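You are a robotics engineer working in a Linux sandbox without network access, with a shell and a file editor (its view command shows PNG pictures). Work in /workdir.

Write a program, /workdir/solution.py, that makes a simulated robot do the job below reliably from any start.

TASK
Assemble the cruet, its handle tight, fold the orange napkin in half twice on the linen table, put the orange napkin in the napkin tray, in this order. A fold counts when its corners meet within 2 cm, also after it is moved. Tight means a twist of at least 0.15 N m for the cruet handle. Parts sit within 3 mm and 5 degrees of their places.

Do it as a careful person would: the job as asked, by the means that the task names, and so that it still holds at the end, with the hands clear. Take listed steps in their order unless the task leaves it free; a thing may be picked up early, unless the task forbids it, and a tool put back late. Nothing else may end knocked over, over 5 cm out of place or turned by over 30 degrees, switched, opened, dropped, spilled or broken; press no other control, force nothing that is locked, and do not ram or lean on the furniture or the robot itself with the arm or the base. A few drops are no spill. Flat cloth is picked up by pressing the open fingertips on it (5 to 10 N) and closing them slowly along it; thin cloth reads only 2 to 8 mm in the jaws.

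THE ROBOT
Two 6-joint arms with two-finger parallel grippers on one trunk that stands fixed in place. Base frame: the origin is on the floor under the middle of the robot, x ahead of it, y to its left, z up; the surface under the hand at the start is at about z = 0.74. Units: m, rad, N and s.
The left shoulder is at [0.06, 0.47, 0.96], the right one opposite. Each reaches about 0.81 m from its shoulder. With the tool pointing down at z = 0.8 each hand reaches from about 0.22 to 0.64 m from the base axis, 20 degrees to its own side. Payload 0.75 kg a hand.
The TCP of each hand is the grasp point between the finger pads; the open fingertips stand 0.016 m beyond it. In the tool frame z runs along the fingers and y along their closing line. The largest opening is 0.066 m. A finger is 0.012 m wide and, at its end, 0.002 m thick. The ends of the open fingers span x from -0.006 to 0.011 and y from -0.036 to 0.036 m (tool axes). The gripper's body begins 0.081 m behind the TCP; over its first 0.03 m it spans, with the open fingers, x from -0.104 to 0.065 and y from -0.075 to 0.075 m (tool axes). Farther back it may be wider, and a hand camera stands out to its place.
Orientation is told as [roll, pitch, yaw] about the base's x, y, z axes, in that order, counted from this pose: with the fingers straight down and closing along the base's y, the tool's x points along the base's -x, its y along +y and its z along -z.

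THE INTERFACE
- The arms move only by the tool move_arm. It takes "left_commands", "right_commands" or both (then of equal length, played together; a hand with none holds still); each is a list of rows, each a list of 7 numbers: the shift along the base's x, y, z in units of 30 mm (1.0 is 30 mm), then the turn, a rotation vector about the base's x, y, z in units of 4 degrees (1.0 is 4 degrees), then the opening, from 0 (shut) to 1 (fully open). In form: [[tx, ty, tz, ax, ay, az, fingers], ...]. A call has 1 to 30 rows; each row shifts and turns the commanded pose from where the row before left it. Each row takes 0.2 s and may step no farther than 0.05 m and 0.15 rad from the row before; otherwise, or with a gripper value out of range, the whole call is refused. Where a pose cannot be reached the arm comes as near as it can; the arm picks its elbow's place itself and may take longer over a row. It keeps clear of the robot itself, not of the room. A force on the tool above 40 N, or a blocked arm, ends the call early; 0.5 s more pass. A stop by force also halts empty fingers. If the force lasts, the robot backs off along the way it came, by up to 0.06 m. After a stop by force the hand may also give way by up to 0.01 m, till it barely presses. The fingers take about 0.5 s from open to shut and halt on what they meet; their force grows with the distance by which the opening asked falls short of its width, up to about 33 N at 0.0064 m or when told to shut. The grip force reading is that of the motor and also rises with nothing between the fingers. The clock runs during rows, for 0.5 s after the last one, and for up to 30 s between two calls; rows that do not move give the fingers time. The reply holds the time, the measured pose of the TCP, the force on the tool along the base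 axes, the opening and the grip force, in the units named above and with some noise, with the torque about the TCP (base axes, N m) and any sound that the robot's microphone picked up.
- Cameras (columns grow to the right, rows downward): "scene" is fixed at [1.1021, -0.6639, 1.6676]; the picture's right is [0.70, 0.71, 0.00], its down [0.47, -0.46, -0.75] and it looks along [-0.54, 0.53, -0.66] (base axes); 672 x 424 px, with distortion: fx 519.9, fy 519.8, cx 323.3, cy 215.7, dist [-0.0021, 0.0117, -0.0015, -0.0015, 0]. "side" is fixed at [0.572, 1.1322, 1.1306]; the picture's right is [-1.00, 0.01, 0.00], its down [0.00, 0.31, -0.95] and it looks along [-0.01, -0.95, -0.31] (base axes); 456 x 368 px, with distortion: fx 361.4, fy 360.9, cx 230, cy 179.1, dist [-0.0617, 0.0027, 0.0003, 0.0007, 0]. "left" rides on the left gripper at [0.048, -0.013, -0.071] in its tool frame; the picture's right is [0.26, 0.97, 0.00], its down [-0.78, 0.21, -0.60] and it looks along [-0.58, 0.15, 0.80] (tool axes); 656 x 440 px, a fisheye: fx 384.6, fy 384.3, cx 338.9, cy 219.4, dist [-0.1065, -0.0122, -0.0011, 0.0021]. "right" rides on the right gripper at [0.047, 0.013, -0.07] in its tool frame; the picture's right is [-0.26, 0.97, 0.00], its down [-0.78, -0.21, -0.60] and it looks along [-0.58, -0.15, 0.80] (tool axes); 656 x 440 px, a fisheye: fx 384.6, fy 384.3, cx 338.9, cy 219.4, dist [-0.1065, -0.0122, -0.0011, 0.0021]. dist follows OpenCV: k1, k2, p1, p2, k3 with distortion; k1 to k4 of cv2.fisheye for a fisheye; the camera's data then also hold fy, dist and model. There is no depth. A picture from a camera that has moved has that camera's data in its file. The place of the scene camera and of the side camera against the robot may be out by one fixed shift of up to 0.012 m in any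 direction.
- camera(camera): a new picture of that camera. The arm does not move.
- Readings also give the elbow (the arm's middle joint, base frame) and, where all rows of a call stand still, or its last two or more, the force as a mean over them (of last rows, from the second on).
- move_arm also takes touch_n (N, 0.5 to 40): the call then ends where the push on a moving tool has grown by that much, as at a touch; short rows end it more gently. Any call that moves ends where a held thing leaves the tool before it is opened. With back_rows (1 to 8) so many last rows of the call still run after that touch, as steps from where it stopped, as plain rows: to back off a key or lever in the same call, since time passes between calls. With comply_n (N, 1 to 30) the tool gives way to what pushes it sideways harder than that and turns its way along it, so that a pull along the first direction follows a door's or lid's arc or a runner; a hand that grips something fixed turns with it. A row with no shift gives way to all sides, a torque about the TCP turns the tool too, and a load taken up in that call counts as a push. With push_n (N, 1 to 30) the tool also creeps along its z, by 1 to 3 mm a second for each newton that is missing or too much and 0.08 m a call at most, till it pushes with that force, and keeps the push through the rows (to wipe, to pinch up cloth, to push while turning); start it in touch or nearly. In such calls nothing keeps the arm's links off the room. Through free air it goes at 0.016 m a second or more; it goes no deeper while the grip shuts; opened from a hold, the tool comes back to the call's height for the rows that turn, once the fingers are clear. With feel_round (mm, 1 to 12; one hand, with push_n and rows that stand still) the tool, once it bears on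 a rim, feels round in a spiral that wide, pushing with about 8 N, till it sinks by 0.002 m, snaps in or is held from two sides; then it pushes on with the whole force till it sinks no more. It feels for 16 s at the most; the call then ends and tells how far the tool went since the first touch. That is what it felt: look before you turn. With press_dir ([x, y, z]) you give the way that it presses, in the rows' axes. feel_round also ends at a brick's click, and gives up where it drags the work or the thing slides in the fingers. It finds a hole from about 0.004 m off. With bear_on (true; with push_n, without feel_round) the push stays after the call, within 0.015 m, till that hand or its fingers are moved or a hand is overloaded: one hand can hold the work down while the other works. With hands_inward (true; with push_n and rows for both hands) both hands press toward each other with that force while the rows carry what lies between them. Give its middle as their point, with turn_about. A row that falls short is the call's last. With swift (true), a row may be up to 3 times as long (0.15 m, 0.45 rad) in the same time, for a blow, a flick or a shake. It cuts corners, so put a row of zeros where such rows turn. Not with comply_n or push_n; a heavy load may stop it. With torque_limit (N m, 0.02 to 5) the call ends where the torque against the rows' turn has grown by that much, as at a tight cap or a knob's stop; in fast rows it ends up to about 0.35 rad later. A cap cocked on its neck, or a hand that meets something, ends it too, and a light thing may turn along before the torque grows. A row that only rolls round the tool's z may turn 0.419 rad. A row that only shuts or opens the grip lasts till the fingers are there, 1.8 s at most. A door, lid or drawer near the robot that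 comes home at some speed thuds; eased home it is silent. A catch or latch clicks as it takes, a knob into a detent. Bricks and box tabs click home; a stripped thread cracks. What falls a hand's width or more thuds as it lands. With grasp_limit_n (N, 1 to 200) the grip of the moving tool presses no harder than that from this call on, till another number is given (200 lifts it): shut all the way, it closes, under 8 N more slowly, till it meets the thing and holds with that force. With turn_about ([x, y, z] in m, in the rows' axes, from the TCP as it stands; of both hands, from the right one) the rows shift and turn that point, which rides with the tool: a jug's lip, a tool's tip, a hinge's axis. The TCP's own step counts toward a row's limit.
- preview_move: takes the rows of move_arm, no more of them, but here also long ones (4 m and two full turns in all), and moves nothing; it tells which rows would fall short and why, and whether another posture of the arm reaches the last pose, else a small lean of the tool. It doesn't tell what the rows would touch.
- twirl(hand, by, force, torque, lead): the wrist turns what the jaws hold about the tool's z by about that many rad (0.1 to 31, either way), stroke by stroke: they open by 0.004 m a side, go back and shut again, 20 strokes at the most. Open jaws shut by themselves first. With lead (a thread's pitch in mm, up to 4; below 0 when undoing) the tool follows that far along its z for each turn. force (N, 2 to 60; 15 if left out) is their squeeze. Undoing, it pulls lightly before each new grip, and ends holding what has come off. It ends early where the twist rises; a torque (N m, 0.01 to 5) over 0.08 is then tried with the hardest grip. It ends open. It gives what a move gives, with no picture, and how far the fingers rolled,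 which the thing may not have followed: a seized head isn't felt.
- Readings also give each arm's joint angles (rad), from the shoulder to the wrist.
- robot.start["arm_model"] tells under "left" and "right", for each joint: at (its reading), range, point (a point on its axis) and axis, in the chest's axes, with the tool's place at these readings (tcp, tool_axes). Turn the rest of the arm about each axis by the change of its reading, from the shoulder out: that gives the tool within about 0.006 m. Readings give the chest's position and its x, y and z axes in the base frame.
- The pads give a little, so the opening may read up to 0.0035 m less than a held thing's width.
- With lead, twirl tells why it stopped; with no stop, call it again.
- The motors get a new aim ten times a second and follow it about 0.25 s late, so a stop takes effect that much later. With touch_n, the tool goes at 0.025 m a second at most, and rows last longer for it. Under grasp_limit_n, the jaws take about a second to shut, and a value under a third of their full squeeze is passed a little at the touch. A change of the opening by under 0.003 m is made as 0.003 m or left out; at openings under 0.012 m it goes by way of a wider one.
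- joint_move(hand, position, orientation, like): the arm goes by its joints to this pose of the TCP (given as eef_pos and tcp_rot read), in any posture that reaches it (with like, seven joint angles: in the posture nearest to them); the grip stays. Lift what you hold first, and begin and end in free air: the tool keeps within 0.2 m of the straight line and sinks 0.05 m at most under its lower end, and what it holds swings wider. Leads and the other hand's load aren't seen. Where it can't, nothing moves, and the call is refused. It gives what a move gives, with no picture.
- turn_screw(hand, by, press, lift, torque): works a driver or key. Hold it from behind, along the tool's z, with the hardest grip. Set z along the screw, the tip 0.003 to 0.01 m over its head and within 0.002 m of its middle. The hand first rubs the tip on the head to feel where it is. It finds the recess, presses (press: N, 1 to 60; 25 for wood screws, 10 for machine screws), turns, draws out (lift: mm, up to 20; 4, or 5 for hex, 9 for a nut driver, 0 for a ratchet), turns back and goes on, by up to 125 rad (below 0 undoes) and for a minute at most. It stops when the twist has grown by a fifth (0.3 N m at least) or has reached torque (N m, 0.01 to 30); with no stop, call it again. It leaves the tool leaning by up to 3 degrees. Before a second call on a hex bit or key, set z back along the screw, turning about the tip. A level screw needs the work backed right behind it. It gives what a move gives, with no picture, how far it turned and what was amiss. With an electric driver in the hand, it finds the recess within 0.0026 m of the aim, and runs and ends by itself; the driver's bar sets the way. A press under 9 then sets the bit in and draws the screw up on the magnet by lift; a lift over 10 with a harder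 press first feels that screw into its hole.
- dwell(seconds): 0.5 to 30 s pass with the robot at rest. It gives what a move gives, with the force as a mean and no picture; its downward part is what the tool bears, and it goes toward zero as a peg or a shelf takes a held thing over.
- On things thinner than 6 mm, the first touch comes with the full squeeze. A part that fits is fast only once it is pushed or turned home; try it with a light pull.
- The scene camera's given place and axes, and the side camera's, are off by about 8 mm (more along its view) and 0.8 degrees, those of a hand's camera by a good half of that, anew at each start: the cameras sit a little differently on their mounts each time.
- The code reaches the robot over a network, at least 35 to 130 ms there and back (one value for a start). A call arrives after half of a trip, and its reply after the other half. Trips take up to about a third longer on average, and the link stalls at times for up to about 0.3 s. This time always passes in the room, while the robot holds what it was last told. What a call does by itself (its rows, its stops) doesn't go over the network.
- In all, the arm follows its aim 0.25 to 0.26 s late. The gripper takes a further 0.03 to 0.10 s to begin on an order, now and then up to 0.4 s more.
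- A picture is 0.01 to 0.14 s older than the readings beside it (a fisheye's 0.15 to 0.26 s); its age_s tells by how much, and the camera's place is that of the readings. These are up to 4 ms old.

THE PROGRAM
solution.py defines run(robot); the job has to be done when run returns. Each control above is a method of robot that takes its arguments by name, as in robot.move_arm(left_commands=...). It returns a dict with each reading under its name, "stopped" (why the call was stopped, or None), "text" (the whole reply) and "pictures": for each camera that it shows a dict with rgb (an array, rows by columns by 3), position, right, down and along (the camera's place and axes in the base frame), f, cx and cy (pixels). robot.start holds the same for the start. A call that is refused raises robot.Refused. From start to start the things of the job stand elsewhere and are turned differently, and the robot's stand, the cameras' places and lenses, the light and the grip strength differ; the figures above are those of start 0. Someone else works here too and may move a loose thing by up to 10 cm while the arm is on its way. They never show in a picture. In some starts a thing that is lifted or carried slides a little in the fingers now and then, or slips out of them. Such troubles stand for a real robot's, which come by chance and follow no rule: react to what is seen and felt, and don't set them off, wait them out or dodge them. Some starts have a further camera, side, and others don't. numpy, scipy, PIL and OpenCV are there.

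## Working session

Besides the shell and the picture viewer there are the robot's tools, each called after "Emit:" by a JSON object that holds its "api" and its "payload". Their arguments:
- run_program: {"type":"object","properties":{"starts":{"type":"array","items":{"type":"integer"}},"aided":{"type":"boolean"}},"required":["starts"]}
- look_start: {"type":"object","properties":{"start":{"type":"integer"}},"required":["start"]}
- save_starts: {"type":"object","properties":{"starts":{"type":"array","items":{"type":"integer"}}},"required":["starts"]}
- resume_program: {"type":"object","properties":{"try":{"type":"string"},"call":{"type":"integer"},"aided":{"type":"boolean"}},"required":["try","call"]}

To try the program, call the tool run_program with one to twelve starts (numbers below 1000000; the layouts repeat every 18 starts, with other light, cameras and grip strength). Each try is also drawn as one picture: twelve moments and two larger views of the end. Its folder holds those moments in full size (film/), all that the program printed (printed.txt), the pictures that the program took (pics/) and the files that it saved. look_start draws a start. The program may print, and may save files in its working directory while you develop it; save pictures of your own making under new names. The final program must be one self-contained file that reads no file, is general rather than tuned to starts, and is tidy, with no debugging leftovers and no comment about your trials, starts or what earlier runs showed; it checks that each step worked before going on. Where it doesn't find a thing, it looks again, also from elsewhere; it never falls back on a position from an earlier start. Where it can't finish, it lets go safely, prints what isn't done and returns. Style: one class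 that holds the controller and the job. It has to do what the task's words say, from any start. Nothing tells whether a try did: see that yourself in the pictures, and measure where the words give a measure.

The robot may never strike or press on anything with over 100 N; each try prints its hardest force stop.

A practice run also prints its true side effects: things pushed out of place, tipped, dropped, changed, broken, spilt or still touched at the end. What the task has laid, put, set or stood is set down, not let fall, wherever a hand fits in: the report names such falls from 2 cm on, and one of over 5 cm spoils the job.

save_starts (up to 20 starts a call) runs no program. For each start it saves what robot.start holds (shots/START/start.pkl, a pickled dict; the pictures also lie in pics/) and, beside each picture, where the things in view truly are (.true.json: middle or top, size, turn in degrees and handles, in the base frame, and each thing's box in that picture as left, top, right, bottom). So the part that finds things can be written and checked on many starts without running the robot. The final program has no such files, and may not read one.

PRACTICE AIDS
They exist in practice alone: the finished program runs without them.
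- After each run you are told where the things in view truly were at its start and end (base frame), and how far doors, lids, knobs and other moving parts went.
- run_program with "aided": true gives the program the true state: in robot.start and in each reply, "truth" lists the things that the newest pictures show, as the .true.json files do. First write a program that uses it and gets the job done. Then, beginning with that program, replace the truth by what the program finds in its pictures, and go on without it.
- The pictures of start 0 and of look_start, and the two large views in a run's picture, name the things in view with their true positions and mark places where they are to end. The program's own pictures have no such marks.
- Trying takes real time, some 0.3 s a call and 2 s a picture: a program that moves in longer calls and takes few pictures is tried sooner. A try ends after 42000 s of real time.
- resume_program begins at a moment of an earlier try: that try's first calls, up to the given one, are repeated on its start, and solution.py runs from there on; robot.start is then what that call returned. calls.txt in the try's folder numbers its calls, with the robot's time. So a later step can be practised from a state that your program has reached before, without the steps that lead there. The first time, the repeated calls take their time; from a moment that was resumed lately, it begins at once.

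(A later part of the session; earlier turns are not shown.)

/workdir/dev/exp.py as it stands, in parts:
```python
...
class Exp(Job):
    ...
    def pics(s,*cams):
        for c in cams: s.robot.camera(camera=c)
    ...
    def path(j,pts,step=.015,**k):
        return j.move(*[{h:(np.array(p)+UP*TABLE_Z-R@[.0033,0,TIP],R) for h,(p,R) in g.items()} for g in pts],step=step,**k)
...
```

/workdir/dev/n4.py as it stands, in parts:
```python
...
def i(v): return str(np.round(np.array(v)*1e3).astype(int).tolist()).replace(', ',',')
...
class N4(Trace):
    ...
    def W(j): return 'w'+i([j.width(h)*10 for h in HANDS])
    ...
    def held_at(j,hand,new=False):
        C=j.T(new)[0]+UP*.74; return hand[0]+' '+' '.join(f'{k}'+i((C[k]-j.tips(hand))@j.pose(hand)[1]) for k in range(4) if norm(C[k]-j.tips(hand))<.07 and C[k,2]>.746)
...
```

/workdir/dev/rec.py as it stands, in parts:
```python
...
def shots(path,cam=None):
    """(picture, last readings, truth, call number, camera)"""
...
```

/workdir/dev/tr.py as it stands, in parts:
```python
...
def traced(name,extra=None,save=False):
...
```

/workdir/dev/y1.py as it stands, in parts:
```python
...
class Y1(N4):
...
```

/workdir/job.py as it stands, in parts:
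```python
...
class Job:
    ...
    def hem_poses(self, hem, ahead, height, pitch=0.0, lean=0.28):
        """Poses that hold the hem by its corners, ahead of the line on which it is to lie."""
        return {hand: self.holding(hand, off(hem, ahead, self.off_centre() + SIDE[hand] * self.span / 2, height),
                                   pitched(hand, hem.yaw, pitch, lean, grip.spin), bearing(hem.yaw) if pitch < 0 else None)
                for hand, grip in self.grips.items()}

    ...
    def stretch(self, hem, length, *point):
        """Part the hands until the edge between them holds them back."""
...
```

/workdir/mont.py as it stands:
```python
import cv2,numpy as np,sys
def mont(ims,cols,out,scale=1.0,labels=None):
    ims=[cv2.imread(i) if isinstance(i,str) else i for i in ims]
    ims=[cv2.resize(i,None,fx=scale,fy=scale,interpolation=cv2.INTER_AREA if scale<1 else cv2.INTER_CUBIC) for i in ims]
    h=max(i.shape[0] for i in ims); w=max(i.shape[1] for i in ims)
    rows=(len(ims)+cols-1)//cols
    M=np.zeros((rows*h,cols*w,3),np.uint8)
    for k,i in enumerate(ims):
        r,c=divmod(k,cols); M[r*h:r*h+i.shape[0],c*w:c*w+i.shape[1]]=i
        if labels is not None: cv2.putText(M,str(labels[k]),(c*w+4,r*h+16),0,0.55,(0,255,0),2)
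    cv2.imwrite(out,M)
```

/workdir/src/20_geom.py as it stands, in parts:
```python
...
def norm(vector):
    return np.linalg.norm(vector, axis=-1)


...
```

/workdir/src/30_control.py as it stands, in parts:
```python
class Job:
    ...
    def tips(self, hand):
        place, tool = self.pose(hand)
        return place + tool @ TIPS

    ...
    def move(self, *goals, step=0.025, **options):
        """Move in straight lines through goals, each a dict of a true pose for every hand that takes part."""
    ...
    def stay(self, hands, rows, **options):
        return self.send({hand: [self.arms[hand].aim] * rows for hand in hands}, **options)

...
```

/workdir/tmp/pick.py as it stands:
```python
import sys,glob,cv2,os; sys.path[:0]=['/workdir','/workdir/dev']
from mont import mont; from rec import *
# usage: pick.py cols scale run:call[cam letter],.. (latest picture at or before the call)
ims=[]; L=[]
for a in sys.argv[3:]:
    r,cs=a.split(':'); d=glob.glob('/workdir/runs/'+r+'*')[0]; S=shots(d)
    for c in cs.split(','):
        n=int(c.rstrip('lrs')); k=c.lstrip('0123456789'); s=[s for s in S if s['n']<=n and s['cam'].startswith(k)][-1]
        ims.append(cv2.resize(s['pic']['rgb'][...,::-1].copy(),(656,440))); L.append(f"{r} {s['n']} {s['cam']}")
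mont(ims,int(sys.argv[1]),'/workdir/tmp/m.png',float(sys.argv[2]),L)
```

Emit:
{"api": "run_program", "payload": {"starts": [47,50,51,52,54,41], "aided": true}}

```text
start 47: the program ran to its end; ended at 304 s after 227 calls; force stops 0; side effects: none; picture: runs/201_start47/film.png
truly, at the start (base frame, m): salt pot middle [0.405, -0.272, 0.775], turned -90.0 degrees; pepper pot middle [0.405, -0.342, 0.775], turned -90.0 degrees; oregano pot middle [0.483, -0.45, 0.775], turned -90.0 degrees; mustard pot middle [0.402, -0.418, 0.775], turned -90.0 degrees; cruet column middle [0.55, -0.45, 0.771], turned -90.0 degrees; cruet handle middle [0.6, -0.42, 0.764], turned -90.0 degrees; orange napkin middle [0.471, -0.011, 0.741], its own corners [[0.311, 0.183, 0.741], [0.28, -0.171, 0.741], [0.63, -0.201, 0.741], [0.661, 0.145, 0.741]], 98% lying open; linen table top [0.595, -0.02, 0.74], turned -90.0 degrees; napkin tray top [0.495, 0.32, 0.745], turned -90.0 degrees; cruet tray middle [0.495, -0.36, 0.746], turned -90.0 degrees; cruet stand middle [0.539, -0.324, 0.783], turned -90.0 degrees; napkin tray middle [0.495, 0.32, 0.755], turned -90.0 degrees
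truly, at the end (base frame, m): salt pot middle [0.405, -0.272, 0.775], turned -90.0 degrees; pepper pot middle [0.405, -0.342, 0.775], turned -90.0 degrees; oregano pot middle [0.483, -0.45, 0.775], turned -90.0 degrees; mustard pot middle [0.402, -0.418, 0.775], turned -90.0 degrees; cruet column middle [0.55, -0.45, 0.771], turned -90.0 degrees; cruet handle middle [0.6, -0.42, 0.764], turned -90.0 degrees; orange napkin middle [0.491, 0.326, 0.748], its own corners [[0.583, 0.244, 0.748], [0.569, 0.248, 0.746], [0.57, 0.247, 0.746], [0.579, 0.239, 0.748]], 26% lying open; linen table top [0.595, -0.02, 0.74], turned -90.0 degrees; napkin tray top [0.495, 0.32, 0.745], turned -90.0 degrees; napkin tray middle [0.495, 0.32, 0.755], turned -90.0 degrees; cruet tray middle [0.495, -0.36, 0.746], turned -90.0 degrees; cruet stand middle [0.539, -0.324, 0.783], turned -90.0 degrees

start 50: the program ran to its end; ended at 322 s after 241 calls; force stops 0; side effects: none; picture: runs/201_start50/film.png
truly, at the start (base frame, m): salt pot middle [0.355, -0.272, 0.775], turned -90.0 degrees; pepper pot middle [0.355, -0.342, 0.775], turned -90.0 degrees; oregano pot middle [0.433, -0.45, 0.775], turned -90.0 degrees; mustard pot middle [0.352, -0.418, 0.775], turned -90.0 degrees; cruet column middle [0.5, -0.45, 0.771], turned -90.0 degrees; cruet handle middle [0.55, -0.42, 0.764], turned -90.0 degrees; orange napkin middle [0.408, -0.038, 0.741], its own corners [[0.241, 0.151, 0.741], [0.223, -0.205, 0.741], [0.574, -0.222, 0.741], [0.592, 0.124, 0.741]], 98% lying open; linen table top [0.545, -0.02, 0.74], turned -90.0 degrees; napkin tray top [0.445, 0.32, 0.745], turned -90.0 degrees; cruet tray middle [0.445, -0.36, 0.746], turned -90.0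 degrees; cruet stand middle [0.489, -0.324, 0.783], turned -90.0 degrees; napkin tray middle [0.445, 0.32, 0.755], turned -90.0 degrees
truly, at the end (base frame, m): salt pot middle [0.355, -0.272, 0.775], turned -90.0 degrees; pepper pot middle [0.355, -0.342, 0.775], turned -90.0 degrees; oregano pot middle [0.433, -0.45, 0.775], turned -90.0 degrees; mustard pot middle [0.352, -0.418, 0.775], turned -90.0 degrees; cruet column middle [0.5, -0.45, 0.771], turned -90.0 degrees; cruet handle middle [0.55, -0.42, 0.764], turned -90.0 degrees; orange napkin middle [0.446, 0.32, 0.748], its own corners [[0.546, 0.242, 0.75], [0.521, 0.235, 0.746], [0.527, 0.236, 0.746], [0.524, 0.229, 0.748]], 27% lying open; linen table top [0.545, -0.02, 0.74], turned -90.0 degrees; napkin tray top [0.445, 0.32, 0.745], turned -90.0 degrees; napkin tray middle [0.445, 0.32, 0.755], turned -90.0 degrees; cruet tray middle [0.445, -0.36, 0.746], turned -90.0 degrees; cruet stand middle [0.489, -0.324, 0.783], turned -90.0 degrees

start 51: the program ran to its end; ended at 312 s after 237 calls; force stops 0; side effects: none; picture: runs/201_start51/film.png
truly, at the start (base frame, m): salt pot middle [0.355, -0.272, 0.775], turned -90.0 degrees; pepper pot middle [0.355, -0.342, 0.775], turned -90.0 degrees; oregano pot middle [0.433, -0.45, 0.775], turned -90.0 degrees; mustard pot middle [0.352, -0.418, 0.775], turned -90.0 degrees; cruet column middle [0.5, -0.45, 0.771], turned -90.0 degrees; cruet handle middle [0.55, -0.42, 0.764], turned -90.0 degrees; orange napkin middle [0.427, -0.006, 0.741], its own corners [[0.243, 0.165, 0.741], [0.259, -0.19, 0.741], [0.61, -0.173, 0.741], [0.594, 0.173, 0.741]], 98% lying open; linen table top [0.545, -0.02, 0.74],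 turned -90.0 degrees; napkin tray top [0.445, 0.32, 0.745], turned -90.0 degrees; cruet tray middle [0.445, -0.36, 0.746], turned -90.0 degrees; cruet stand middle [0.489, -0.324, 0.783], turned -90.0 degrees; napkin tray middle [0.445, 0.32, 0.755], turned -90.0 degrees
truly, at the end (base frame, m): salt pot middle [0.355, -0.272, 0.775], turned -90.0 degrees; pepper pot middle [0.355, -0.342, 0.775], turned -90.0 degrees; oregano pot middle [0.433, -0.45, 0.775], turned -90.0 degrees; mustard pot middle [0.352, -0.418, 0.775], turned -90.0 degrees; cruet column middle [0.5, -0.45, 0.771], turned -90.0 degrees; cruet handle middle [0.55, -0.42, 0.764], turned -90.0 degrees; orange napkin middle [0.445, 0.32, 0.748], its own corners [[0.527, 0.23, 0.748], [0.523, 0.234, 0.747], [0.522, 0.231, 0.746], [0.521, 0.227, 0.749]], 26% lying open; linen table top [0.545, -0.02, 0.74], turned -90.0 degrees; napkin tray top [0.445, 0.32, 0.745], turned -90.0 degrees; napkin tray middle [0.445, 0.32, 0.755], turned -90.0 degrees; cruet tray middle [0.445, -0.36, 0.746], turned -90.0 degrees; cruet stand middle [0.489, -0.324, 0.783], turned -90.0 degrees

start 52: the program ran to its end; ended at 316 s after 246 calls; force stops 0; side effects: none; picture: runs/201_start52/film.png
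truly, at the start (base frame, m): salt pot middle [0.355, -0.272, 0.775], turned -90.0 degrees; pepper pot middle [0.355, -0.342, 0.775], turned -90.0 degrees; oregano pot middle [0.433, -0.45, 0.775], turned -90.0 degrees; mustard pot middle [0.352, -0.418, 0.775], turned -90.0 degrees; cruet column middle [0.5, -0.45, 0.771], turned -90.0 degrees; cruet handle middle [0.55, -0.42, 0.764], turned -90.0 degrees; orange napkin middle [0.471, -0.002, 0.741], its own corners [[0.286, 0.169, 0.741], [0.304, -0.187, 0.741], [0.654, -0.169, 0.741], [0.638, 0.178, 0.741]], 97% lying open; linen table top [0.545, -0.02, 0.74], turned -90.0 degrees; napkin tray top [0.445, 0.32, 0.745], turned -90.0 degrees; cruet stand middle [0.489, -0.324, 0.783], turned -90.0 degrees; cruet tray middle [0.445, -0.36, 0.746], turned -90.0 degrees; napkin tray middle [0.445, 0.32, 0.755], turned -90.0 degrees
truly, at the end (base frame, m): salt pot middle [0.355, -0.272, 0.775], turned -90.0 degrees; pepper pot middle [0.355, -0.342, 0.775], turned -90.0 degrees; oregano pot middle [0.433, -0.45, 0.775], turned -90.0 degrees; mustard pot middle [0.352, -0.418, 0.775], turned -90.0 degrees; cruet column middle [0.5, -0.45, 0.771], turned -90.0 degrees; cruet handle middle [0.55, -0.42, 0.764], turned -90.0 degrees; orange napkin middle [0.453, -0.069, 0.743], its own corners [[0.551, -0.157, 0.741], [0.522, -0.155, 0.742], [0.526, -0.155, 0.741], [0.532, -0.147, 0.744]], 28% lying open; linen table top [0.545, -0.02, 0.74], turned -90.0 degrees; napkin tray top [0.445, 0.32, 0.745], turned -90.0 degrees; napkin tray middle [0.445, 0.32, 0.755], turned -90.0 degrees; cruet tray middle [0.445, -0.36, 0.746], turned -90.0 degrees; cruet stand middle [0.489, -0.324, 0.783], turned -90.0 degrees

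start 54: the program ran to its end; ended at 334 s after 244 calls; force stops 0; side effects: none; picture: runs/201_start54/film.png
truly, at the start (base frame, m): salt pot middle [0.355, -0.272, 0.775], turned -90.0 degrees; pepper pot middle [0.355, -0.342, 0.775], turned -90.0 degrees; oregano pot middle [0.433, -0.45, 0.775], turned -90.0 degrees; mustard pot middle [0.352, -0.418, 0.775], turned -90.0 degrees; cruet column middle [0.5, -0.45, 0.771], turned -90.0 degrees; cruet handle middle [0.55, -0.42, 0.764], turned -90.0 degrees; orange napkin middle [0.452, 0.001, 0.741], its own corners [[0.273, 0.178, 0.741], [0.278, -0.178, 0.741], [0.629, -0.172, 0.741], [0.625, 0.174, 0.741]], 98% lying open; linen table top [0.545, -0.02, 0.74], turned -90.0 degrees; napkin tray top [0.445, 0.32, 0.745], turned -90.0 degrees; cruet stand middle [0.489, -0.324, 0.783], turned -90.0 degrees; cruet tray middle [0.445, -0.36, 0.746], turned -90.0 degrees; napkin tray middle [0.445, 0.32, 0.755], turned -90.0 degrees
truly, at the end (base frame, m): salt pot middle [0.355, -0.272, 0.775], turned -90.0 degrees; pepper pot middle [0.355, -0.342, 0.775], turned -90.0 degrees; oregano pot middle [0.433, -0.45, 0.775], turned -90.0 degrees; mustard pot middle [0.352, -0.418, 0.775], turned -90.0 degrees; cruet column middle [0.5, -0.45, 0.771], turned -90.0 degrees; cruet handle middle [0.55, -0.42, 0.764], turned -90.0 degrees; orange napkin middle [0.436, 0.334, 0.748], its own corners [[0.53, 0.26, 0.75], [0.517, 0.251, 0.747], [0.522, 0.25, 0.746], [0.515, 0.251, 0.749]], 26% lying open; linen table top [0.545, -0.02, 0.74], turned -90.0 degrees; napkin tray top [0.445, 0.32, 0.745], turned -90.0 degrees; napkin tray middle [0.445, 0.32, 0.755], turned -90.0 degrees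; cruet tray middle [0.445, -0.36, 0.746], turned -90.0 degrees; cruet stand middle [0.489, -0.324, 0.783], turned -90.0 degrees

start 41: the program ran to its end; ended at 321 s after 231 calls; force stops 0; side effects: none; picture: runs/201_start41/film.png
truly, at the start (base frame, m): salt pot middle [0.355, -0.272, 0.775], turned -90.0 degrees; pepper pot middle [0.355, -0.342, 0.775], turned -90.0 degrees; oregano pot middle [0.433, -0.45, 0.775], turned -90.0 degrees; mustard pot middle [0.352, -0.418, 0.775], turned -90.0 degrees; cruet column middle [0.5, -0.45, 0.771], turned -90.0 degrees; cruet handle middle [0.55, -0.42, 0.764], turned -90.0 degrees; orange napkin middle [0.481, -0.031, 0.741], its own corners [[0.296, 0.14, 0.741], [0.313, -0.215, 0.741], [0.664, -0.198, 0.741], [0.648, 0.149, 0.741]], 98% lying open; linen table top [0.545, -0.02, 0.74], turned -90.0 degrees; napkin tray top [0.445, 0.32, 0.745], turned -90.0 degrees; cruet stand middle [0.489, -0.324, 0.783], turned -90.0 degrees; cruet tray middle [0.445, -0.36, 0.746], turned -90.0 degrees; napkin tray middle [0.445, 0.32, 0.755], turned -90.0 degrees
truly, at the end (base frame, m): salt pot middle [0.355, -0.272, 0.775], turned -90.0 degrees; pepper pot middle [0.355, -0.342, 0.775], turned -90.0 degrees; oregano pot middle [0.433, -0.45, 0.775], turned -90.0 degrees; mustard pot middle [0.352, -0.418, 0.775], turned -90.0 degrees; cruet column middle [0.5, -0.45, 0.771], turned -90.0 degrees; cruet handle middle [0.55, -0.42, 0.764], turned -90.0 degrees; orange napkin middle [0.44, 0.311, 0.748], its own corners [[0.524, 0.225, 0.748], [0.515, 0.221, 0.747], [0.516, 0.219, 0.746], [0.518, 0.222, 0.749]], 26% lying open; linen table top [0.545, -0.02, 0.74], turned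 -90.0 degrees; napkin tray top [0.445, 0.32, 0.745], turned -90.0 degrees; napkin tray middle [0.445, 0.32, 0.755], turned -90.0 degrees; cruet tray middle [0.445, -0.36, 0.746], turned -90.0 degrees; cruet stand middle [0.489, -0.324, 0.783], turned -90.0 degrees
```

```bash
cd /workdir; for d in runs/201*; do echo == $d $(grep SAVED $d/out.txt | awk '{print $2"@"$4}' | tail -6); grep "@@\|## fold\|## tray\|FAIL\|\*\*\|unmoved 0.[1-9]" $d/out.txt | cut -c1-120; done
```

```text
== runs/201_start41 fold1@108 traced@138 pair@150 held2@161 fold2@177 held4@214
[108] ## fold1 0-3[-3,-2] 1-2[0,0] z [1,2,1,1] gap 4 top 6
[138] @@ traced T [-2,-1,3] 3 [13,-7,25] w[36,598]
[144] @@ freed  T [-3,-1,3] 3 [12,-5,27] w[495,598]
[150] @@ shut   T [-2,-2,3] 3 [12,1,35] w[495,20]
[177] ## fold2 span 0.116 3-2[9,-1] 0-2[13,1] 1-2[0,0] z [3,2,1,4] gap 13 top 17
[222] ## tray 3-2[2,3] 0-2[8,6] 1-2[-1,2] z [8,7,6,9] gap 10 top 24
== runs/201_start47 fold1@104 traced@134 pair@146 held2@157 fold2@174 held4@210
[104] ## fold1 0-3[-4,-4] 1-2[1,-1] z [1,1,1,1] gap 6 top 6
[134] @@ traced T [-1,1,2] 3 [16,-4,24] w[22,598]
[140] @@ freed  T [-2,1,2] 3 [16,-2,28] w[496,598]
[146] @@ shut   T [-3,2,0] 3 [17,3,37] w[496,19]
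[174] ## fold2 span 0.113 3-2[11,-7] 0-2[12,-4] 1-2[-1,0] z [2,1,1,3] gap 14 top 17
[218] ## tray 3-2[9,-8] 0-2[13,-3] 1-2[-1,1] z [8,6,6,8] gap 15 top 24
== runs/201_start50 fold1@112 traced@143 pair@155 held2@168 fold2@186 held4@224
  ** [50] out of reach, approached as far as the arm can: row 20 (row 20: joint 2 at its end (1 is at the shoulder); sho
[112] ## fold1 0-3[-5,-5] 1-2[0,0] z [1,2,1,1] gap 7 top 5
[143] @@ traced T [-9,15,9] 3 [18,-7,20] w[87,601]
[149] @@ freed  T [-9,15,6] 3 [16,-5,23] w[503,601]
[155] @@ shut   T [-22,8,1] 3 [27,3,29] w[503,21]
[186] ## fold2 span 0.126 3-2[5,-9] 0-2[19,2] 1-2[-5,-4] z [7,1,1,3] gap 26 top 19
[232] ## tray 3-2[-3,-7] 0-2[19,6] 1-2[-6,-1] z [10,6,6,8] gap 26 top 24
== runs/201_start51 fold1@113 traced@145 pair@157 held2@168 fold2@184 held4@220
[113] ## fold1 0-3[-6,-3] 1-2[1,-1] z [1,1,1,1] gap 7 top 7
[145] @@ traced T [-1,-1,2] 3 [15,-6,26] w[40,601]
[151] @@ freed  T [-1,-1,2] 3 [14,-3,27] w[499,601]
[157] @@ shut   T [-1,-1,3] 3 [14,5,33] w[499,18]
[184] ## fold2 span 0.120 3-2[4,-9] 0-2[7,-10] 1-2[-1,0] z [2,2,1,3] gap 13 top 16
[228] ## tray 3-2[-1,-4] 0-2[5,-1] 1-2[1,3] z [8,7,6,9] gap 8 top 20
== runs/201_start52 hang@94 fold1@110 traced@142 pair@155 held2@166 fold2@181
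[110] ## fold1 0-3[-5,-2] 1-2[0,4] z [1,2,1,1] gap 5 top 5
[142] @@ traced T [-4,0,3] 3 [14,-5,25] w[42,597]
[148] @@ freed  T [-3,1,3] 3 [13,-3,26] w[502,597]
[155] @@ shut   T [-2,0,4] 3 [17,-3,36] w[502,19]
[181] ## fold2 span 0.105 3-2[4,9] 0-2[25,5] 1-2[-4,-1] z [1,2,1,4] gap 29 top 17
[199] unmoved 0.130 0.87
[199] FAIL set_down the napkin has been moved
[213] unmoved 0.195 0.80
[213] FAIL set_down the napkin has been moved
[227] unmoved 0.198 0.80
[227] FAIL set_down the napkin has been moved
[241] unmoved 0.190 0.81
[241] FAIL set_down the napkin has been moved
== runs/201_start54 fold1@113 traced@145 pair@160 held2@171 fold2@188 held4@227
[113] ## fold1 0-3[-5,-2] 1-2[0,0] z [1,2,1,1] gap 5 top 5
[145] @@ traced T [-5,6,8] 3 [18,-4,23] w[22,597]
[151] @@ freed  T [-5,7,6] 3 [17,-3,26] w[502,597]
[160] @@ shut   T [-10,5,3] 3 [19,7,30] w[502,20]
[188] ## fold2 span 0.121 3-2[3,-7] 0-2[13,-1] 1-2[-3,-3] z [4,1,1,4] gap 16 top 21
[235] ## tray 3-2[-7,1] 0-2[8,10] 1-2[-5,1] z [10,7,6,9] gap 18 top 27
```

```bash
cd /workdir && awk '/SAVED pair/,/set_down/' runs/201_start52/out.txt | cut -c1-170 | grep -v SAVED; python3 - <<'E'
import sys; sys.path[:0]=['/workdir/dev']
from rec import *
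print([f"{s['n']}{s['cam'][0]}" for s in shots('/workdir/runs/201_start52') if 138<s['n']<215])
E
rm -f tmp/m.png; python3 tmp/pick.py 3 0.85 201_start52:142r,148l,155l,173l,173r,177l,177r,187l,187r,199s,199r,213r
```

```text
[161] fit 1.10 moved [-6,-7] 100 true
[164] margin 28 moved 0 tip [22,-24,5]
[165] shut w[19,19] l 
[172] fit 1.03 moved [19,-14] -42 true 1[-6,1] 2[-2,1]
[176] fit 1.04 moved [-13,-5] 12 true 1[-7,0] 2[-4,0]
[178] drop w[22,19] r 0[9,1,-41] 3[9,2,-38] at[-14,40,11] l  at[-12,136,13] [[11,5,2],[15,5,1]]
[181] ## fold2 span 0.105 3-2[4,9] 0-2[25,5] 1-2[-4,-1] z [1,2,1,4] gap 29 top 17
[187] found [[372,22],[366,-146],[552,-156],[554,-2]] size [196,180] yaw -0.03 fill 0.88 err [1]
[190] tray 0.95 [443,321,770] 89 ('[445,320,755]', -90.0)
[196] found [[372,22],[366,-150],[550,-156],[554,-4]] size [196,181] yaw -0.04 fill 0.84 err [1]
[199] unmoved 0.130 0.87
[199] FAIL set_down the napkin has been moved
['141r', '142s', '144s', '147l', '148s', '149r', '153s', '154l', '155s', '159r', '161l', '164l', '166s', '170s', '171l', '172r', '174s', '175l', '176r', '178s', '181s', '185s', '186l', '187r', '189s', '190l', '194s', '195l', '196r', '198s', '199r', '203s', '204l', '208s', '209l', '210r', '212s', '213r']
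```

View /workdir/tmp/m.png

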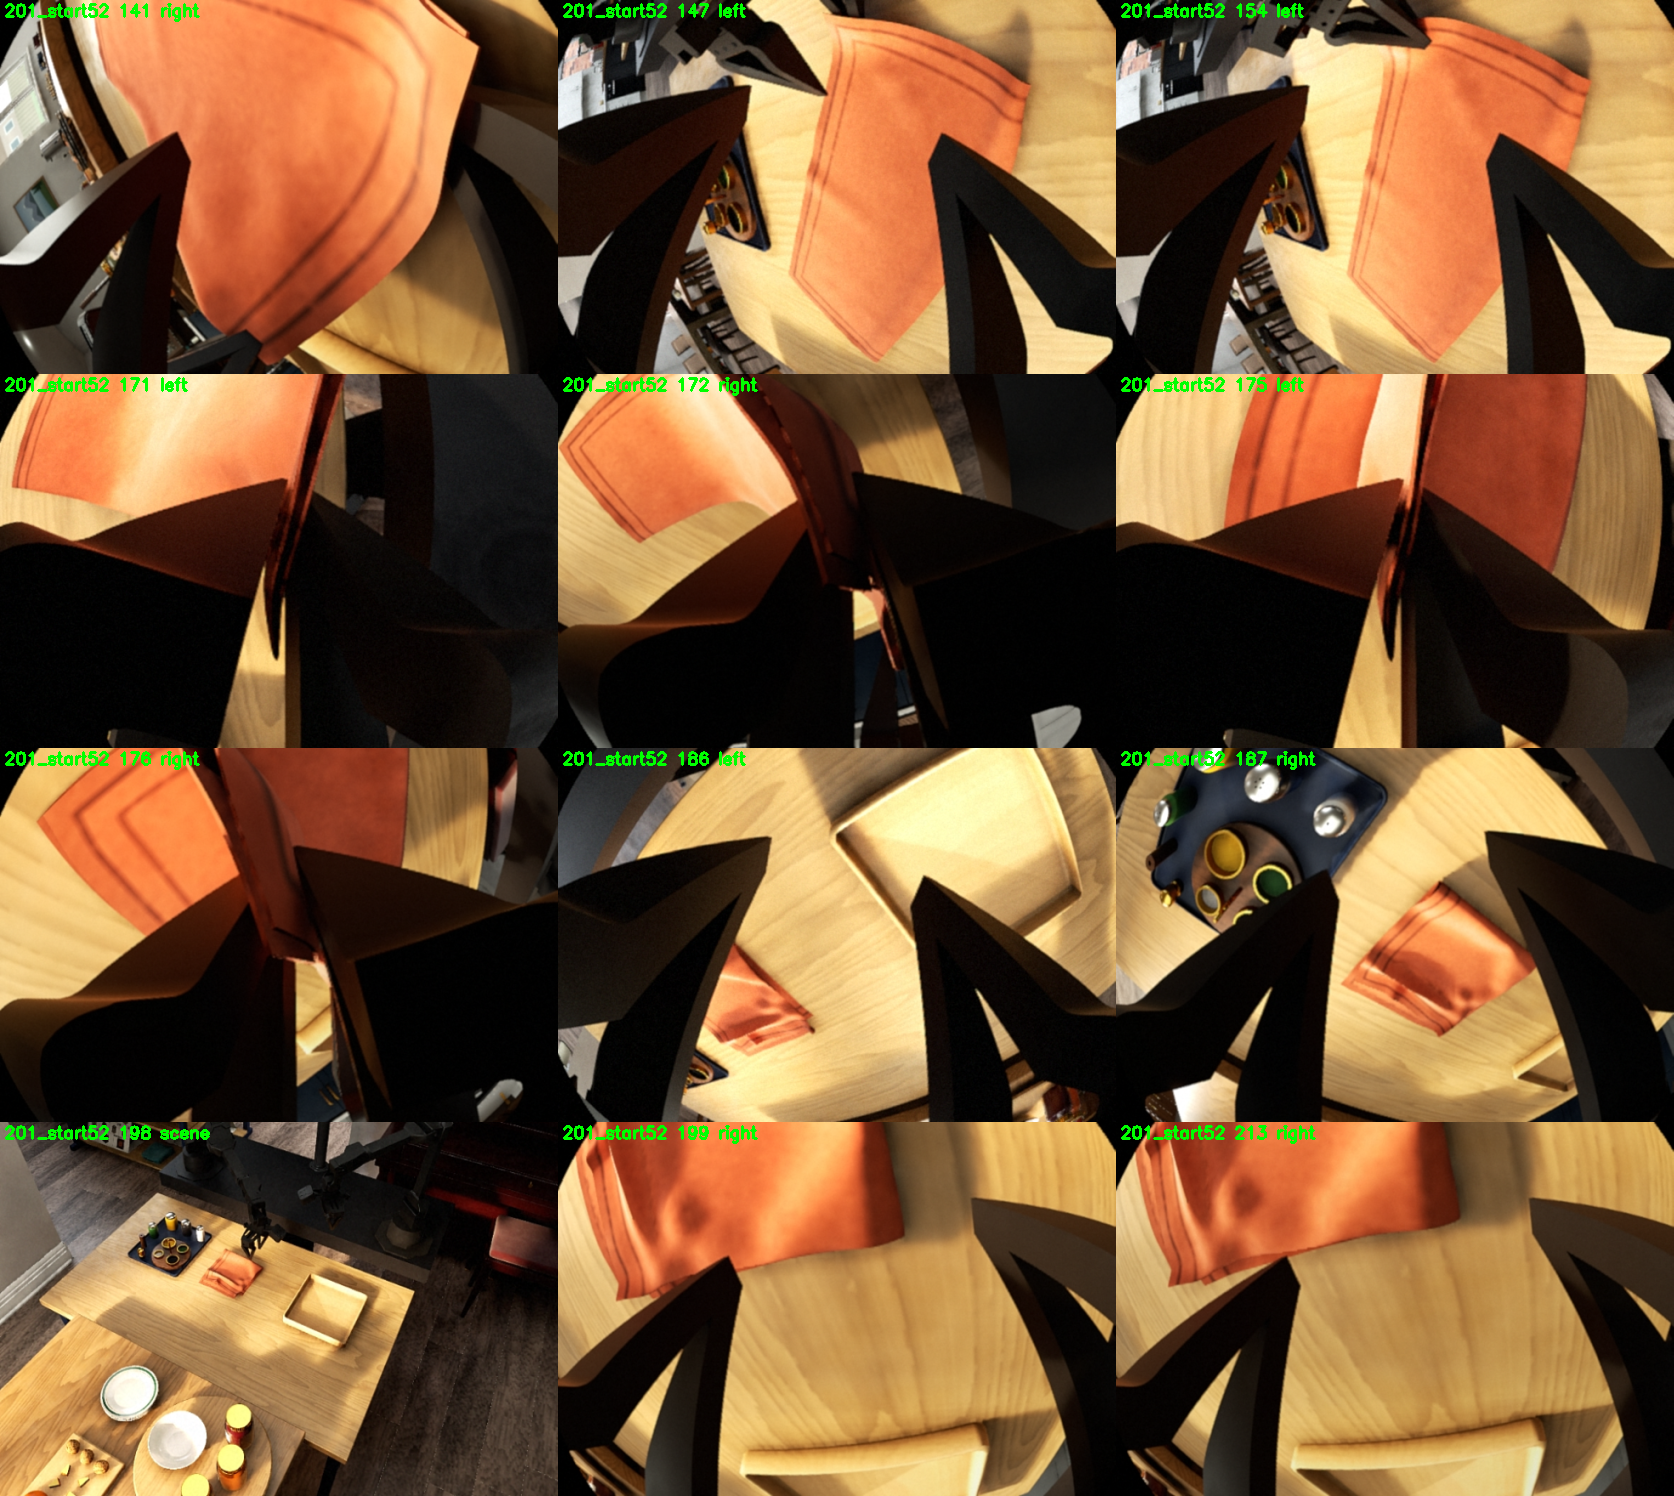

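```bash
cd /workdir
cat > tmp/g3.py <<'E'
import sys,re,glob,numpy as np
for r in sys.argv[1:]:
  for d in sorted(glob.glob(f'/workdir/runs/{r}*')):
    T=open(d+'/out.txt').read()
    if 'SAVED fold2' not in T: continue
    A=T[T.rindex('SAVED held2'):]; fits=re.findall(r'fit \S+ moved (\S+) (\S+)',A)[:2]
    f=re.search(r'found (\S+) size (\S+) yaw (\S+)',A); m=re.search(r'span (\S+) 3-2(\S+) 0-2(\S+) 1-2(\S+).*top (\d+)',A); dr=re.search(r'drop \S+ r (.*?) at(\S+) l.*at(\S+) (\S+)',A)
    print(d[-11:-8]+d[-2:],'fit',*[f'{a:9}{b:4}' for a,b in fits],'size',f[2],'span',m[1][2:],f'{m[2]:9}{m[3]:8}','top',m[5],dr[1].split()[-1],dr[2],dr[3],eval(dr[4])[1][:2])
E
python3 tmp/g3.py 189 200 201
```

```text
131:  theory: flap hinges at mesh line 44 (slack layer lands +11). NEW carry: left scoops middle of LEFT (fold-1) edge, pure drag +y (old spine carry in tmp/70_v115.py)
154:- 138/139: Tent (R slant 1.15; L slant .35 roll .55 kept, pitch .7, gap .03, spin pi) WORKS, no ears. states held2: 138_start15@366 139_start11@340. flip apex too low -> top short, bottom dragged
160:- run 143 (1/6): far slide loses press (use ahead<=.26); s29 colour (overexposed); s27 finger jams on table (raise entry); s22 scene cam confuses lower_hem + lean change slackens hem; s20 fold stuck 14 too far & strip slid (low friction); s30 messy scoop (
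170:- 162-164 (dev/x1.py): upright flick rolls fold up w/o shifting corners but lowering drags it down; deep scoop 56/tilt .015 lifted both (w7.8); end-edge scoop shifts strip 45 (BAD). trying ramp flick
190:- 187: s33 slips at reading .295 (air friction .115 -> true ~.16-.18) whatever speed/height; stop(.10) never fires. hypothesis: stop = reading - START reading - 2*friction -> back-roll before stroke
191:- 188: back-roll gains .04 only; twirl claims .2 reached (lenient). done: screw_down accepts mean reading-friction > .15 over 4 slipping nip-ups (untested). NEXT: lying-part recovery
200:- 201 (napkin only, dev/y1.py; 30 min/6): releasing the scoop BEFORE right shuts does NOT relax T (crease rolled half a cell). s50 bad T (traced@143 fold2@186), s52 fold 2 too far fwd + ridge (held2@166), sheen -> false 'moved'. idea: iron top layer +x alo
18933 fit [22,-25] -56  [-1,8]   114  size [192,182] span 129 [-6,-4]  [-2,-2]  top 13 3[4,2,-32] [-20,17,9] [-19,140,9] [11, -3]
18940 fit [16,-19] -56  [-5,6]   66   size [193,186] span 120 [-1,-2]  [4,-4]   top 18 3[-3,2,-34] [-19,21,9] [-20,137,7] [8, 0]
18941 fit [9,-30]  -98  [0,8]    114  size [194,187] span 128 [-2,-8]  [7,1]    top 20 3[0,3,-30] [-20,15,10] [-17,138,12] [5, 2]
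18942 fit [22,-13] -42  [-7,4]   6    size [193,185] span 129 [-3,-7]  [7,3]    top 27 3[13,0,-23] [-20,16,10] [-20,140,7] [5, 4]
18943 fit [27,-20] -56  [-4,7]   72   size [194,183] span 134 [-7,-6]  [-3,-3]  top 15 3[5,2,-23] [-18,12,9] [-19,143,5] [4, 5]
18944 fit [16,-22] -56  [-2,7]   96   size [196,191] span 129 [-2,-13] [3,-12]  top 18 3[-3,1,-28] [-18,15,9] [-20,137,7] [1, 1]
18945 fit [19,-8]  -28  [-9,4]   0    size [191,193] span 116 [-3,-16] [-2,-12] top 17 3[18,-2,-33] [-20,24,9] [-18,135,7] [3, 2]
18946 fit [14,-23] -42  [1,8]    120  size [196,190] span 124 [0,-10]  [1,-10]  top 19 3[0,-1,-36] [-18,21,10] [-21,138,6] [9, 5]
20047 fit [23,-11] -42  [-13,7]  24   size [197,190] span 129 [-4,-17] [6,-8]   top 21 3[14,-4,-26] [-13,13,8] [-14,138,10] [9, 6]
20048 fit [22,-19] -56  [-9,8]   78   size [195,183] span 127 [8,7]    [11,5]   top 18 3[-1,2,-27] [-16,19,11] [-17,140,6] [-2, -1]
20049 fit [20,-18] -56  [-10,2]  42   size [192,184] span 120 [6,-5]   [12,-4]  top 19 3[-3,3,-30] [-15,24,10] [-12,138,10] [2, 4]
20050 fit [14,-18] -42  [-4,10]  120  size [196,182] span 128 [1,4]    [1,5]    top 19 3[-7,1,-31] [-14,15,12] [-17,136,6] [20, 6]Traceback (most recent call last):
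  File "/workdir/tmp/g3.py", line 8, in <module>
    print(d[-11:-8]+d[-2:],'fit',*[f'{a:9}{b:4}' for a,b in fits],'size',f[2],'span',m[1][2:],f'{m[2]:9}{m[3]:8}','top',m[5],dr[1].split()[-1],dr[2],dr[3],eval(dr[4])[1][:2])
                                                                         ~^^^
TypeError: 'NoneType' object is not subscriptable
```

```bash
cd /workdir && awk '/SAVED fold1/,/SAVED fold2/' runs/201_start50/out.txt | cut -c1-170 | grep -v "SAVED\|found\|unmoved"; rm -f tmp/m.png; python3 tmp/pick.py 3 0.85 201_start50:138l,140r,143r,149l,151r,155l,162l,167l,193r
```

```text
[126] fit 1.10 moved [-1,5] 0 true
[134] shut w[87,403] l 
[139] fit 1.10 moved [-8,-12] 50 true 0[-1,10] 3[2,2]
[143] @@ traced T [-9,15,9] 3 [18,-7,20] w[87,601]
[145] drop w[87,601] l  at[21,134,40] [[353,0,2],[353,0,1]]
[149] @@ freed  T [-9,15,6] 3 [16,-5,23] w[503,601]
[150] margin 28 moved 0 tip [22,24,8] 0[7,10,29] 3[16,-5,23]
[152] shut w[503,21] r 0[-11,0,-30] 3[13,0,-29]
[155] @@ shut   T [-22,8,1] 3 [27,3,29] w[503,21]
[161] fit 1.09 moved [-6,-17] 100 true
[166] margin 26 moved -8 tip [19,-25,5]
[167] shut w[22,21] l 
[177] fit 1.00 moved [24,-9] -14 true 1[-8,2] 2[0,4]
[181] fit 1.17 moved [-11,6] 36 true 1[-9,1] 2[-2,3]
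[183] drop w[32,22] r 0[-8,-1,-28] 3[15,-2,-27] at[-13,20,8] l  at[-16,139,7] [[-9,1,3],[-3,3,1]]
[186] ## fold2 span 0.126 3-2[5,-9] 0-2[19,2] 1-2[-5,-4] z [7,1,1,3] gap 26 top 19
```

View /workdir/tmp/m.png

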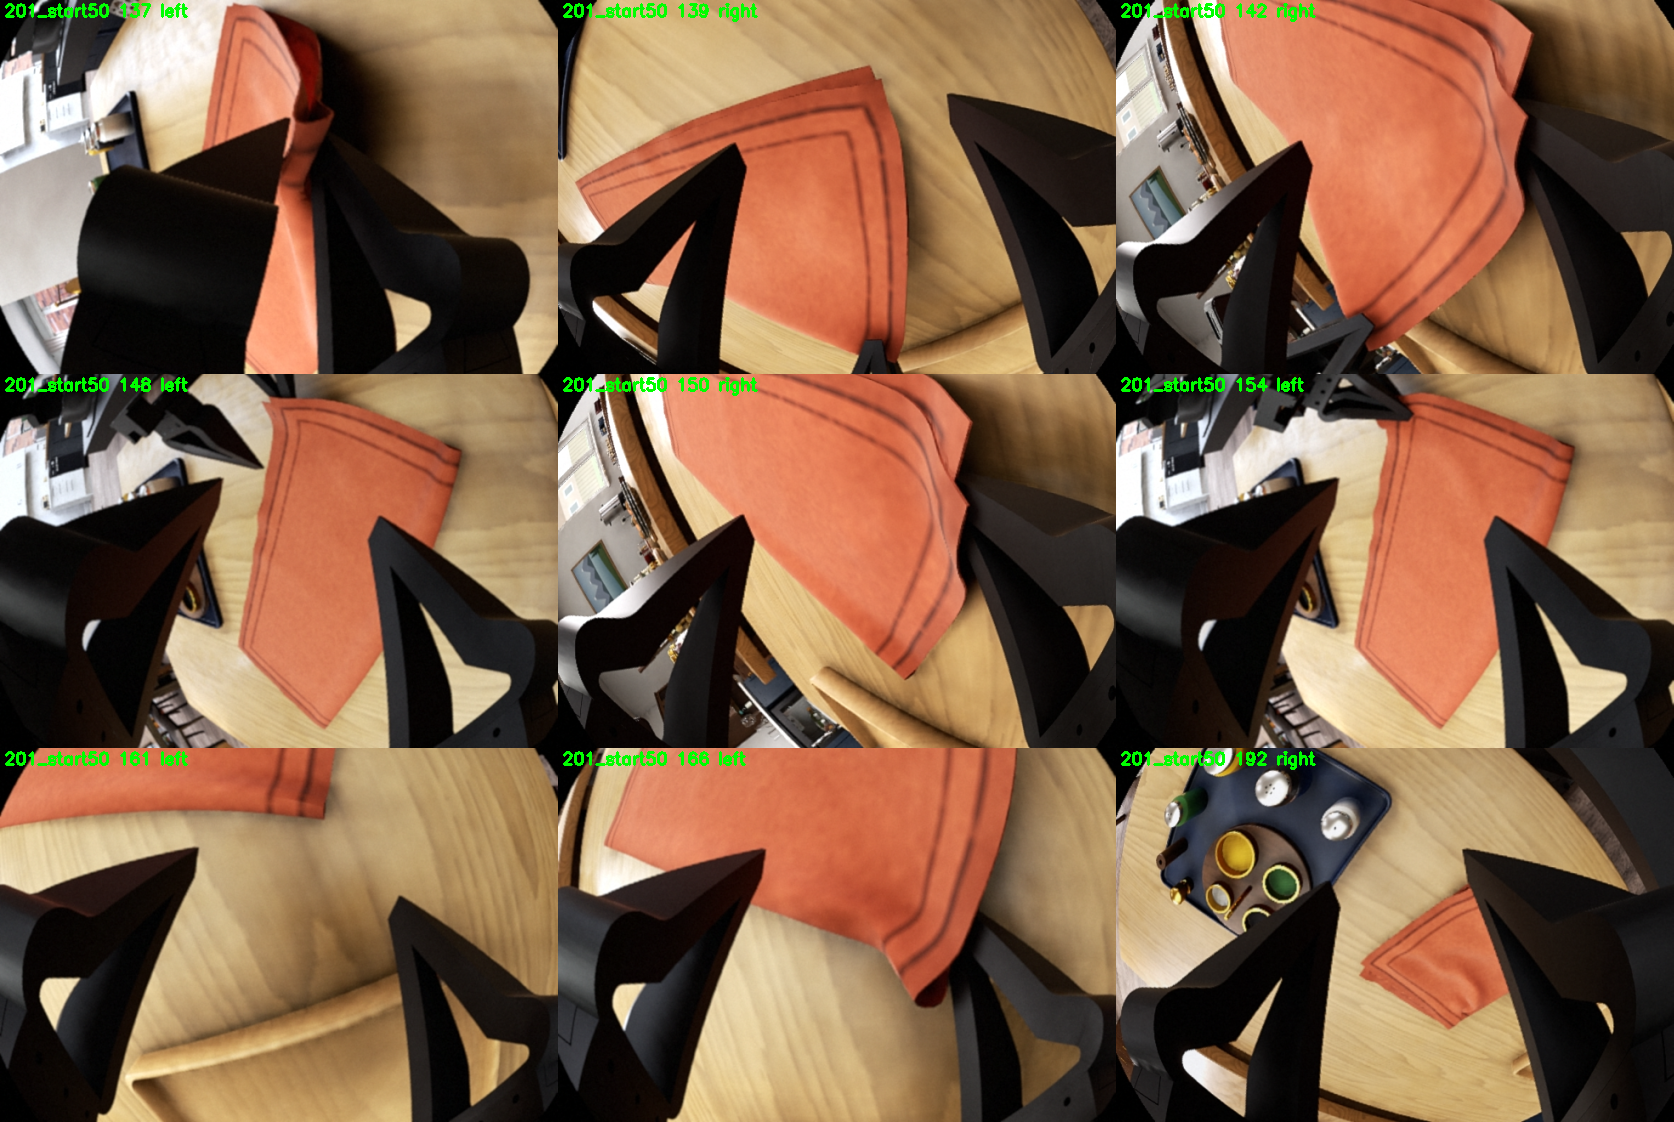

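```bash
cd /workdir && cat > solution.py <<'E'
import sys; sys.path[:0]=['/workdir/dev']
from y1 import *
def run(robot):
    j=Y1(robot,'201_start50/held2'); j.stage=1
    P=(-0.17, 0.09, 0.2, 0.42)
    j.stretch(FAR_END, STRIP, *P)
    def show(l): print(l,f'span {j.span:.3f} real',i(norm(j.tips('left')-j.tips('right'))),j.held_at('right',True),j.W(),'g',j.reading['right_grasp_force'],j.reading['left_grasp_force'],'F',j.reading['right_wrist_force'])
    show('taut'); j.pics('left','right')
    j.stay(['right'],5,grasp_limit_n=2); show('limit')
    for k in range(5):
        j.span+=.006; j.move(j.hem_poses(FAR_END,*P),step=.002,rest=2); show('slide')
        if k in(2,4): j.pics('left','right')
E
```

```text
(no output)
```

Emit:
{"api": "resume_program", "payload": {"try": "201_start50", "call": 168, "aided": true}}

```text
start 50: the program ran to its end; ended at 243 s after 24 calls; force stops 0; side effects: dinner napkin is still touched; picture: runs/202_start50/film.png
truly, at the start (base frame, m): salt pot middle [0.355, -0.272, 0.775], turned -90.0 degrees; pepper pot middle [0.355, -0.342, 0.775], turned -90.0 degrees; oregano pot middle [0.433, -0.45, 0.775], turned -90.0 degrees; mustard pot middle [0.352, -0.418, 0.775], turned -90.0 degrees; cruet column middle [0.5, -0.45, 0.771], turned -90.0 degrees; cruet handle middle [0.55, -0.42, 0.764], turned -90.0 degrees; orange napkin middle [0.408, -0.038, 0.741], its own corners [[0.241, 0.151, 0.741], [0.223, -0.205, 0.741], [0.574, -0.222, 0.741], [0.592, 0.124, 0.741]], 98% lying open; linen table top [0.545, -0.02, 0.74], turned -90.0 degrees; napkin tray top [0.445, 0.32, 0.745], turned -90.0 degrees; cruet tray middle [0.445, -0.36, 0.746], turned -90.0 degrees; cruet stand middle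 [0.489, -0.324, 0.783], turned -90.0 degrees; napkin tray middle [0.445, 0.32, 0.755], turned -90.0 degrees
truly, at the end (base frame, m): salt pot middle [0.355, -0.272, 0.775], turned -90.0 degrees; pepper pot middle [0.355, -0.342, 0.775], turned -90.0 degrees; oregano pot middle [0.433, -0.45, 0.775], turned -90.0 degrees; mustard pot middle [0.352, -0.418, 0.775], turned -90.0 degrees; cruet column middle [0.5, -0.45, 0.771], turned -90.0 degrees; cruet handle middle [0.55, -0.42, 0.764], turned -90.0 degrees; orange napkin middle [0.424, -0.039, 0.764], its own corners [[0.289, -0.076, 0.861], [0.552, -0.174, 0.741], [0.559, -0.174, 0.741], [0.285, -0.089, 0.847]], 42% lying open; linen table top [0.545, -0.02, 0.74], turned -90.0 degrees; napkin tray top [0.445, 0.32, 0.745], turned -90.0 degrees; napkin tray middle [0.445, 0.32, 0.755], turned -90.0 degrees; cruet stand middle [0.489, -0.324, 0.783], turned -90.0 degrees; cruet tray middle [0.445, -0.36, 0.746], turned -90.0 degrees
```

```bash
cd /workdir; cut -c1-190 runs/202*/out.txt
```

```text
taut span 0.125 real 123 r 0[-8,0,-30] 3[13,-2,-28] w[22,21] g 27.6 7.7 F [3.7, 11.0, -3.3]
limit span 0.125 real 125 r 0[-8,0,-30] 3[13,-2,-27] w[22,24] g 3.4 8.2 F [2.8, 7.7, -4.6]
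slide span 0.131 real 125 r 0[-7,0,-30] 3[14,-3,-26] w[22,24] g 3.8 8.2 F [0.9, 5.0, 2.7]
slide span 0.137 real 128 r 0[-4,0,-29] 3[16,-2,-24] w[22,24] g 3.7 8.3 F [5.6, 10.5, -3.0]
slide span 0.143 real 132 r 0[-4,1,-28] 3[15,3,-22] w[22,24] g 3.7 8.1 F [4.2, 12.8, -3.7]
slide span 0.149 real 137 r 0[-7,1,-26] 3[12,3,-19] w[22,24] g 3.6 8.1 F [1.4, 7.5, -1.6]
slide span 0.155 real 141 r 0[-11,-1,-24] 3[7,3,-18] w[22,24] g 3.3 8.0 F [3.8, 11.9, -4.8]
```

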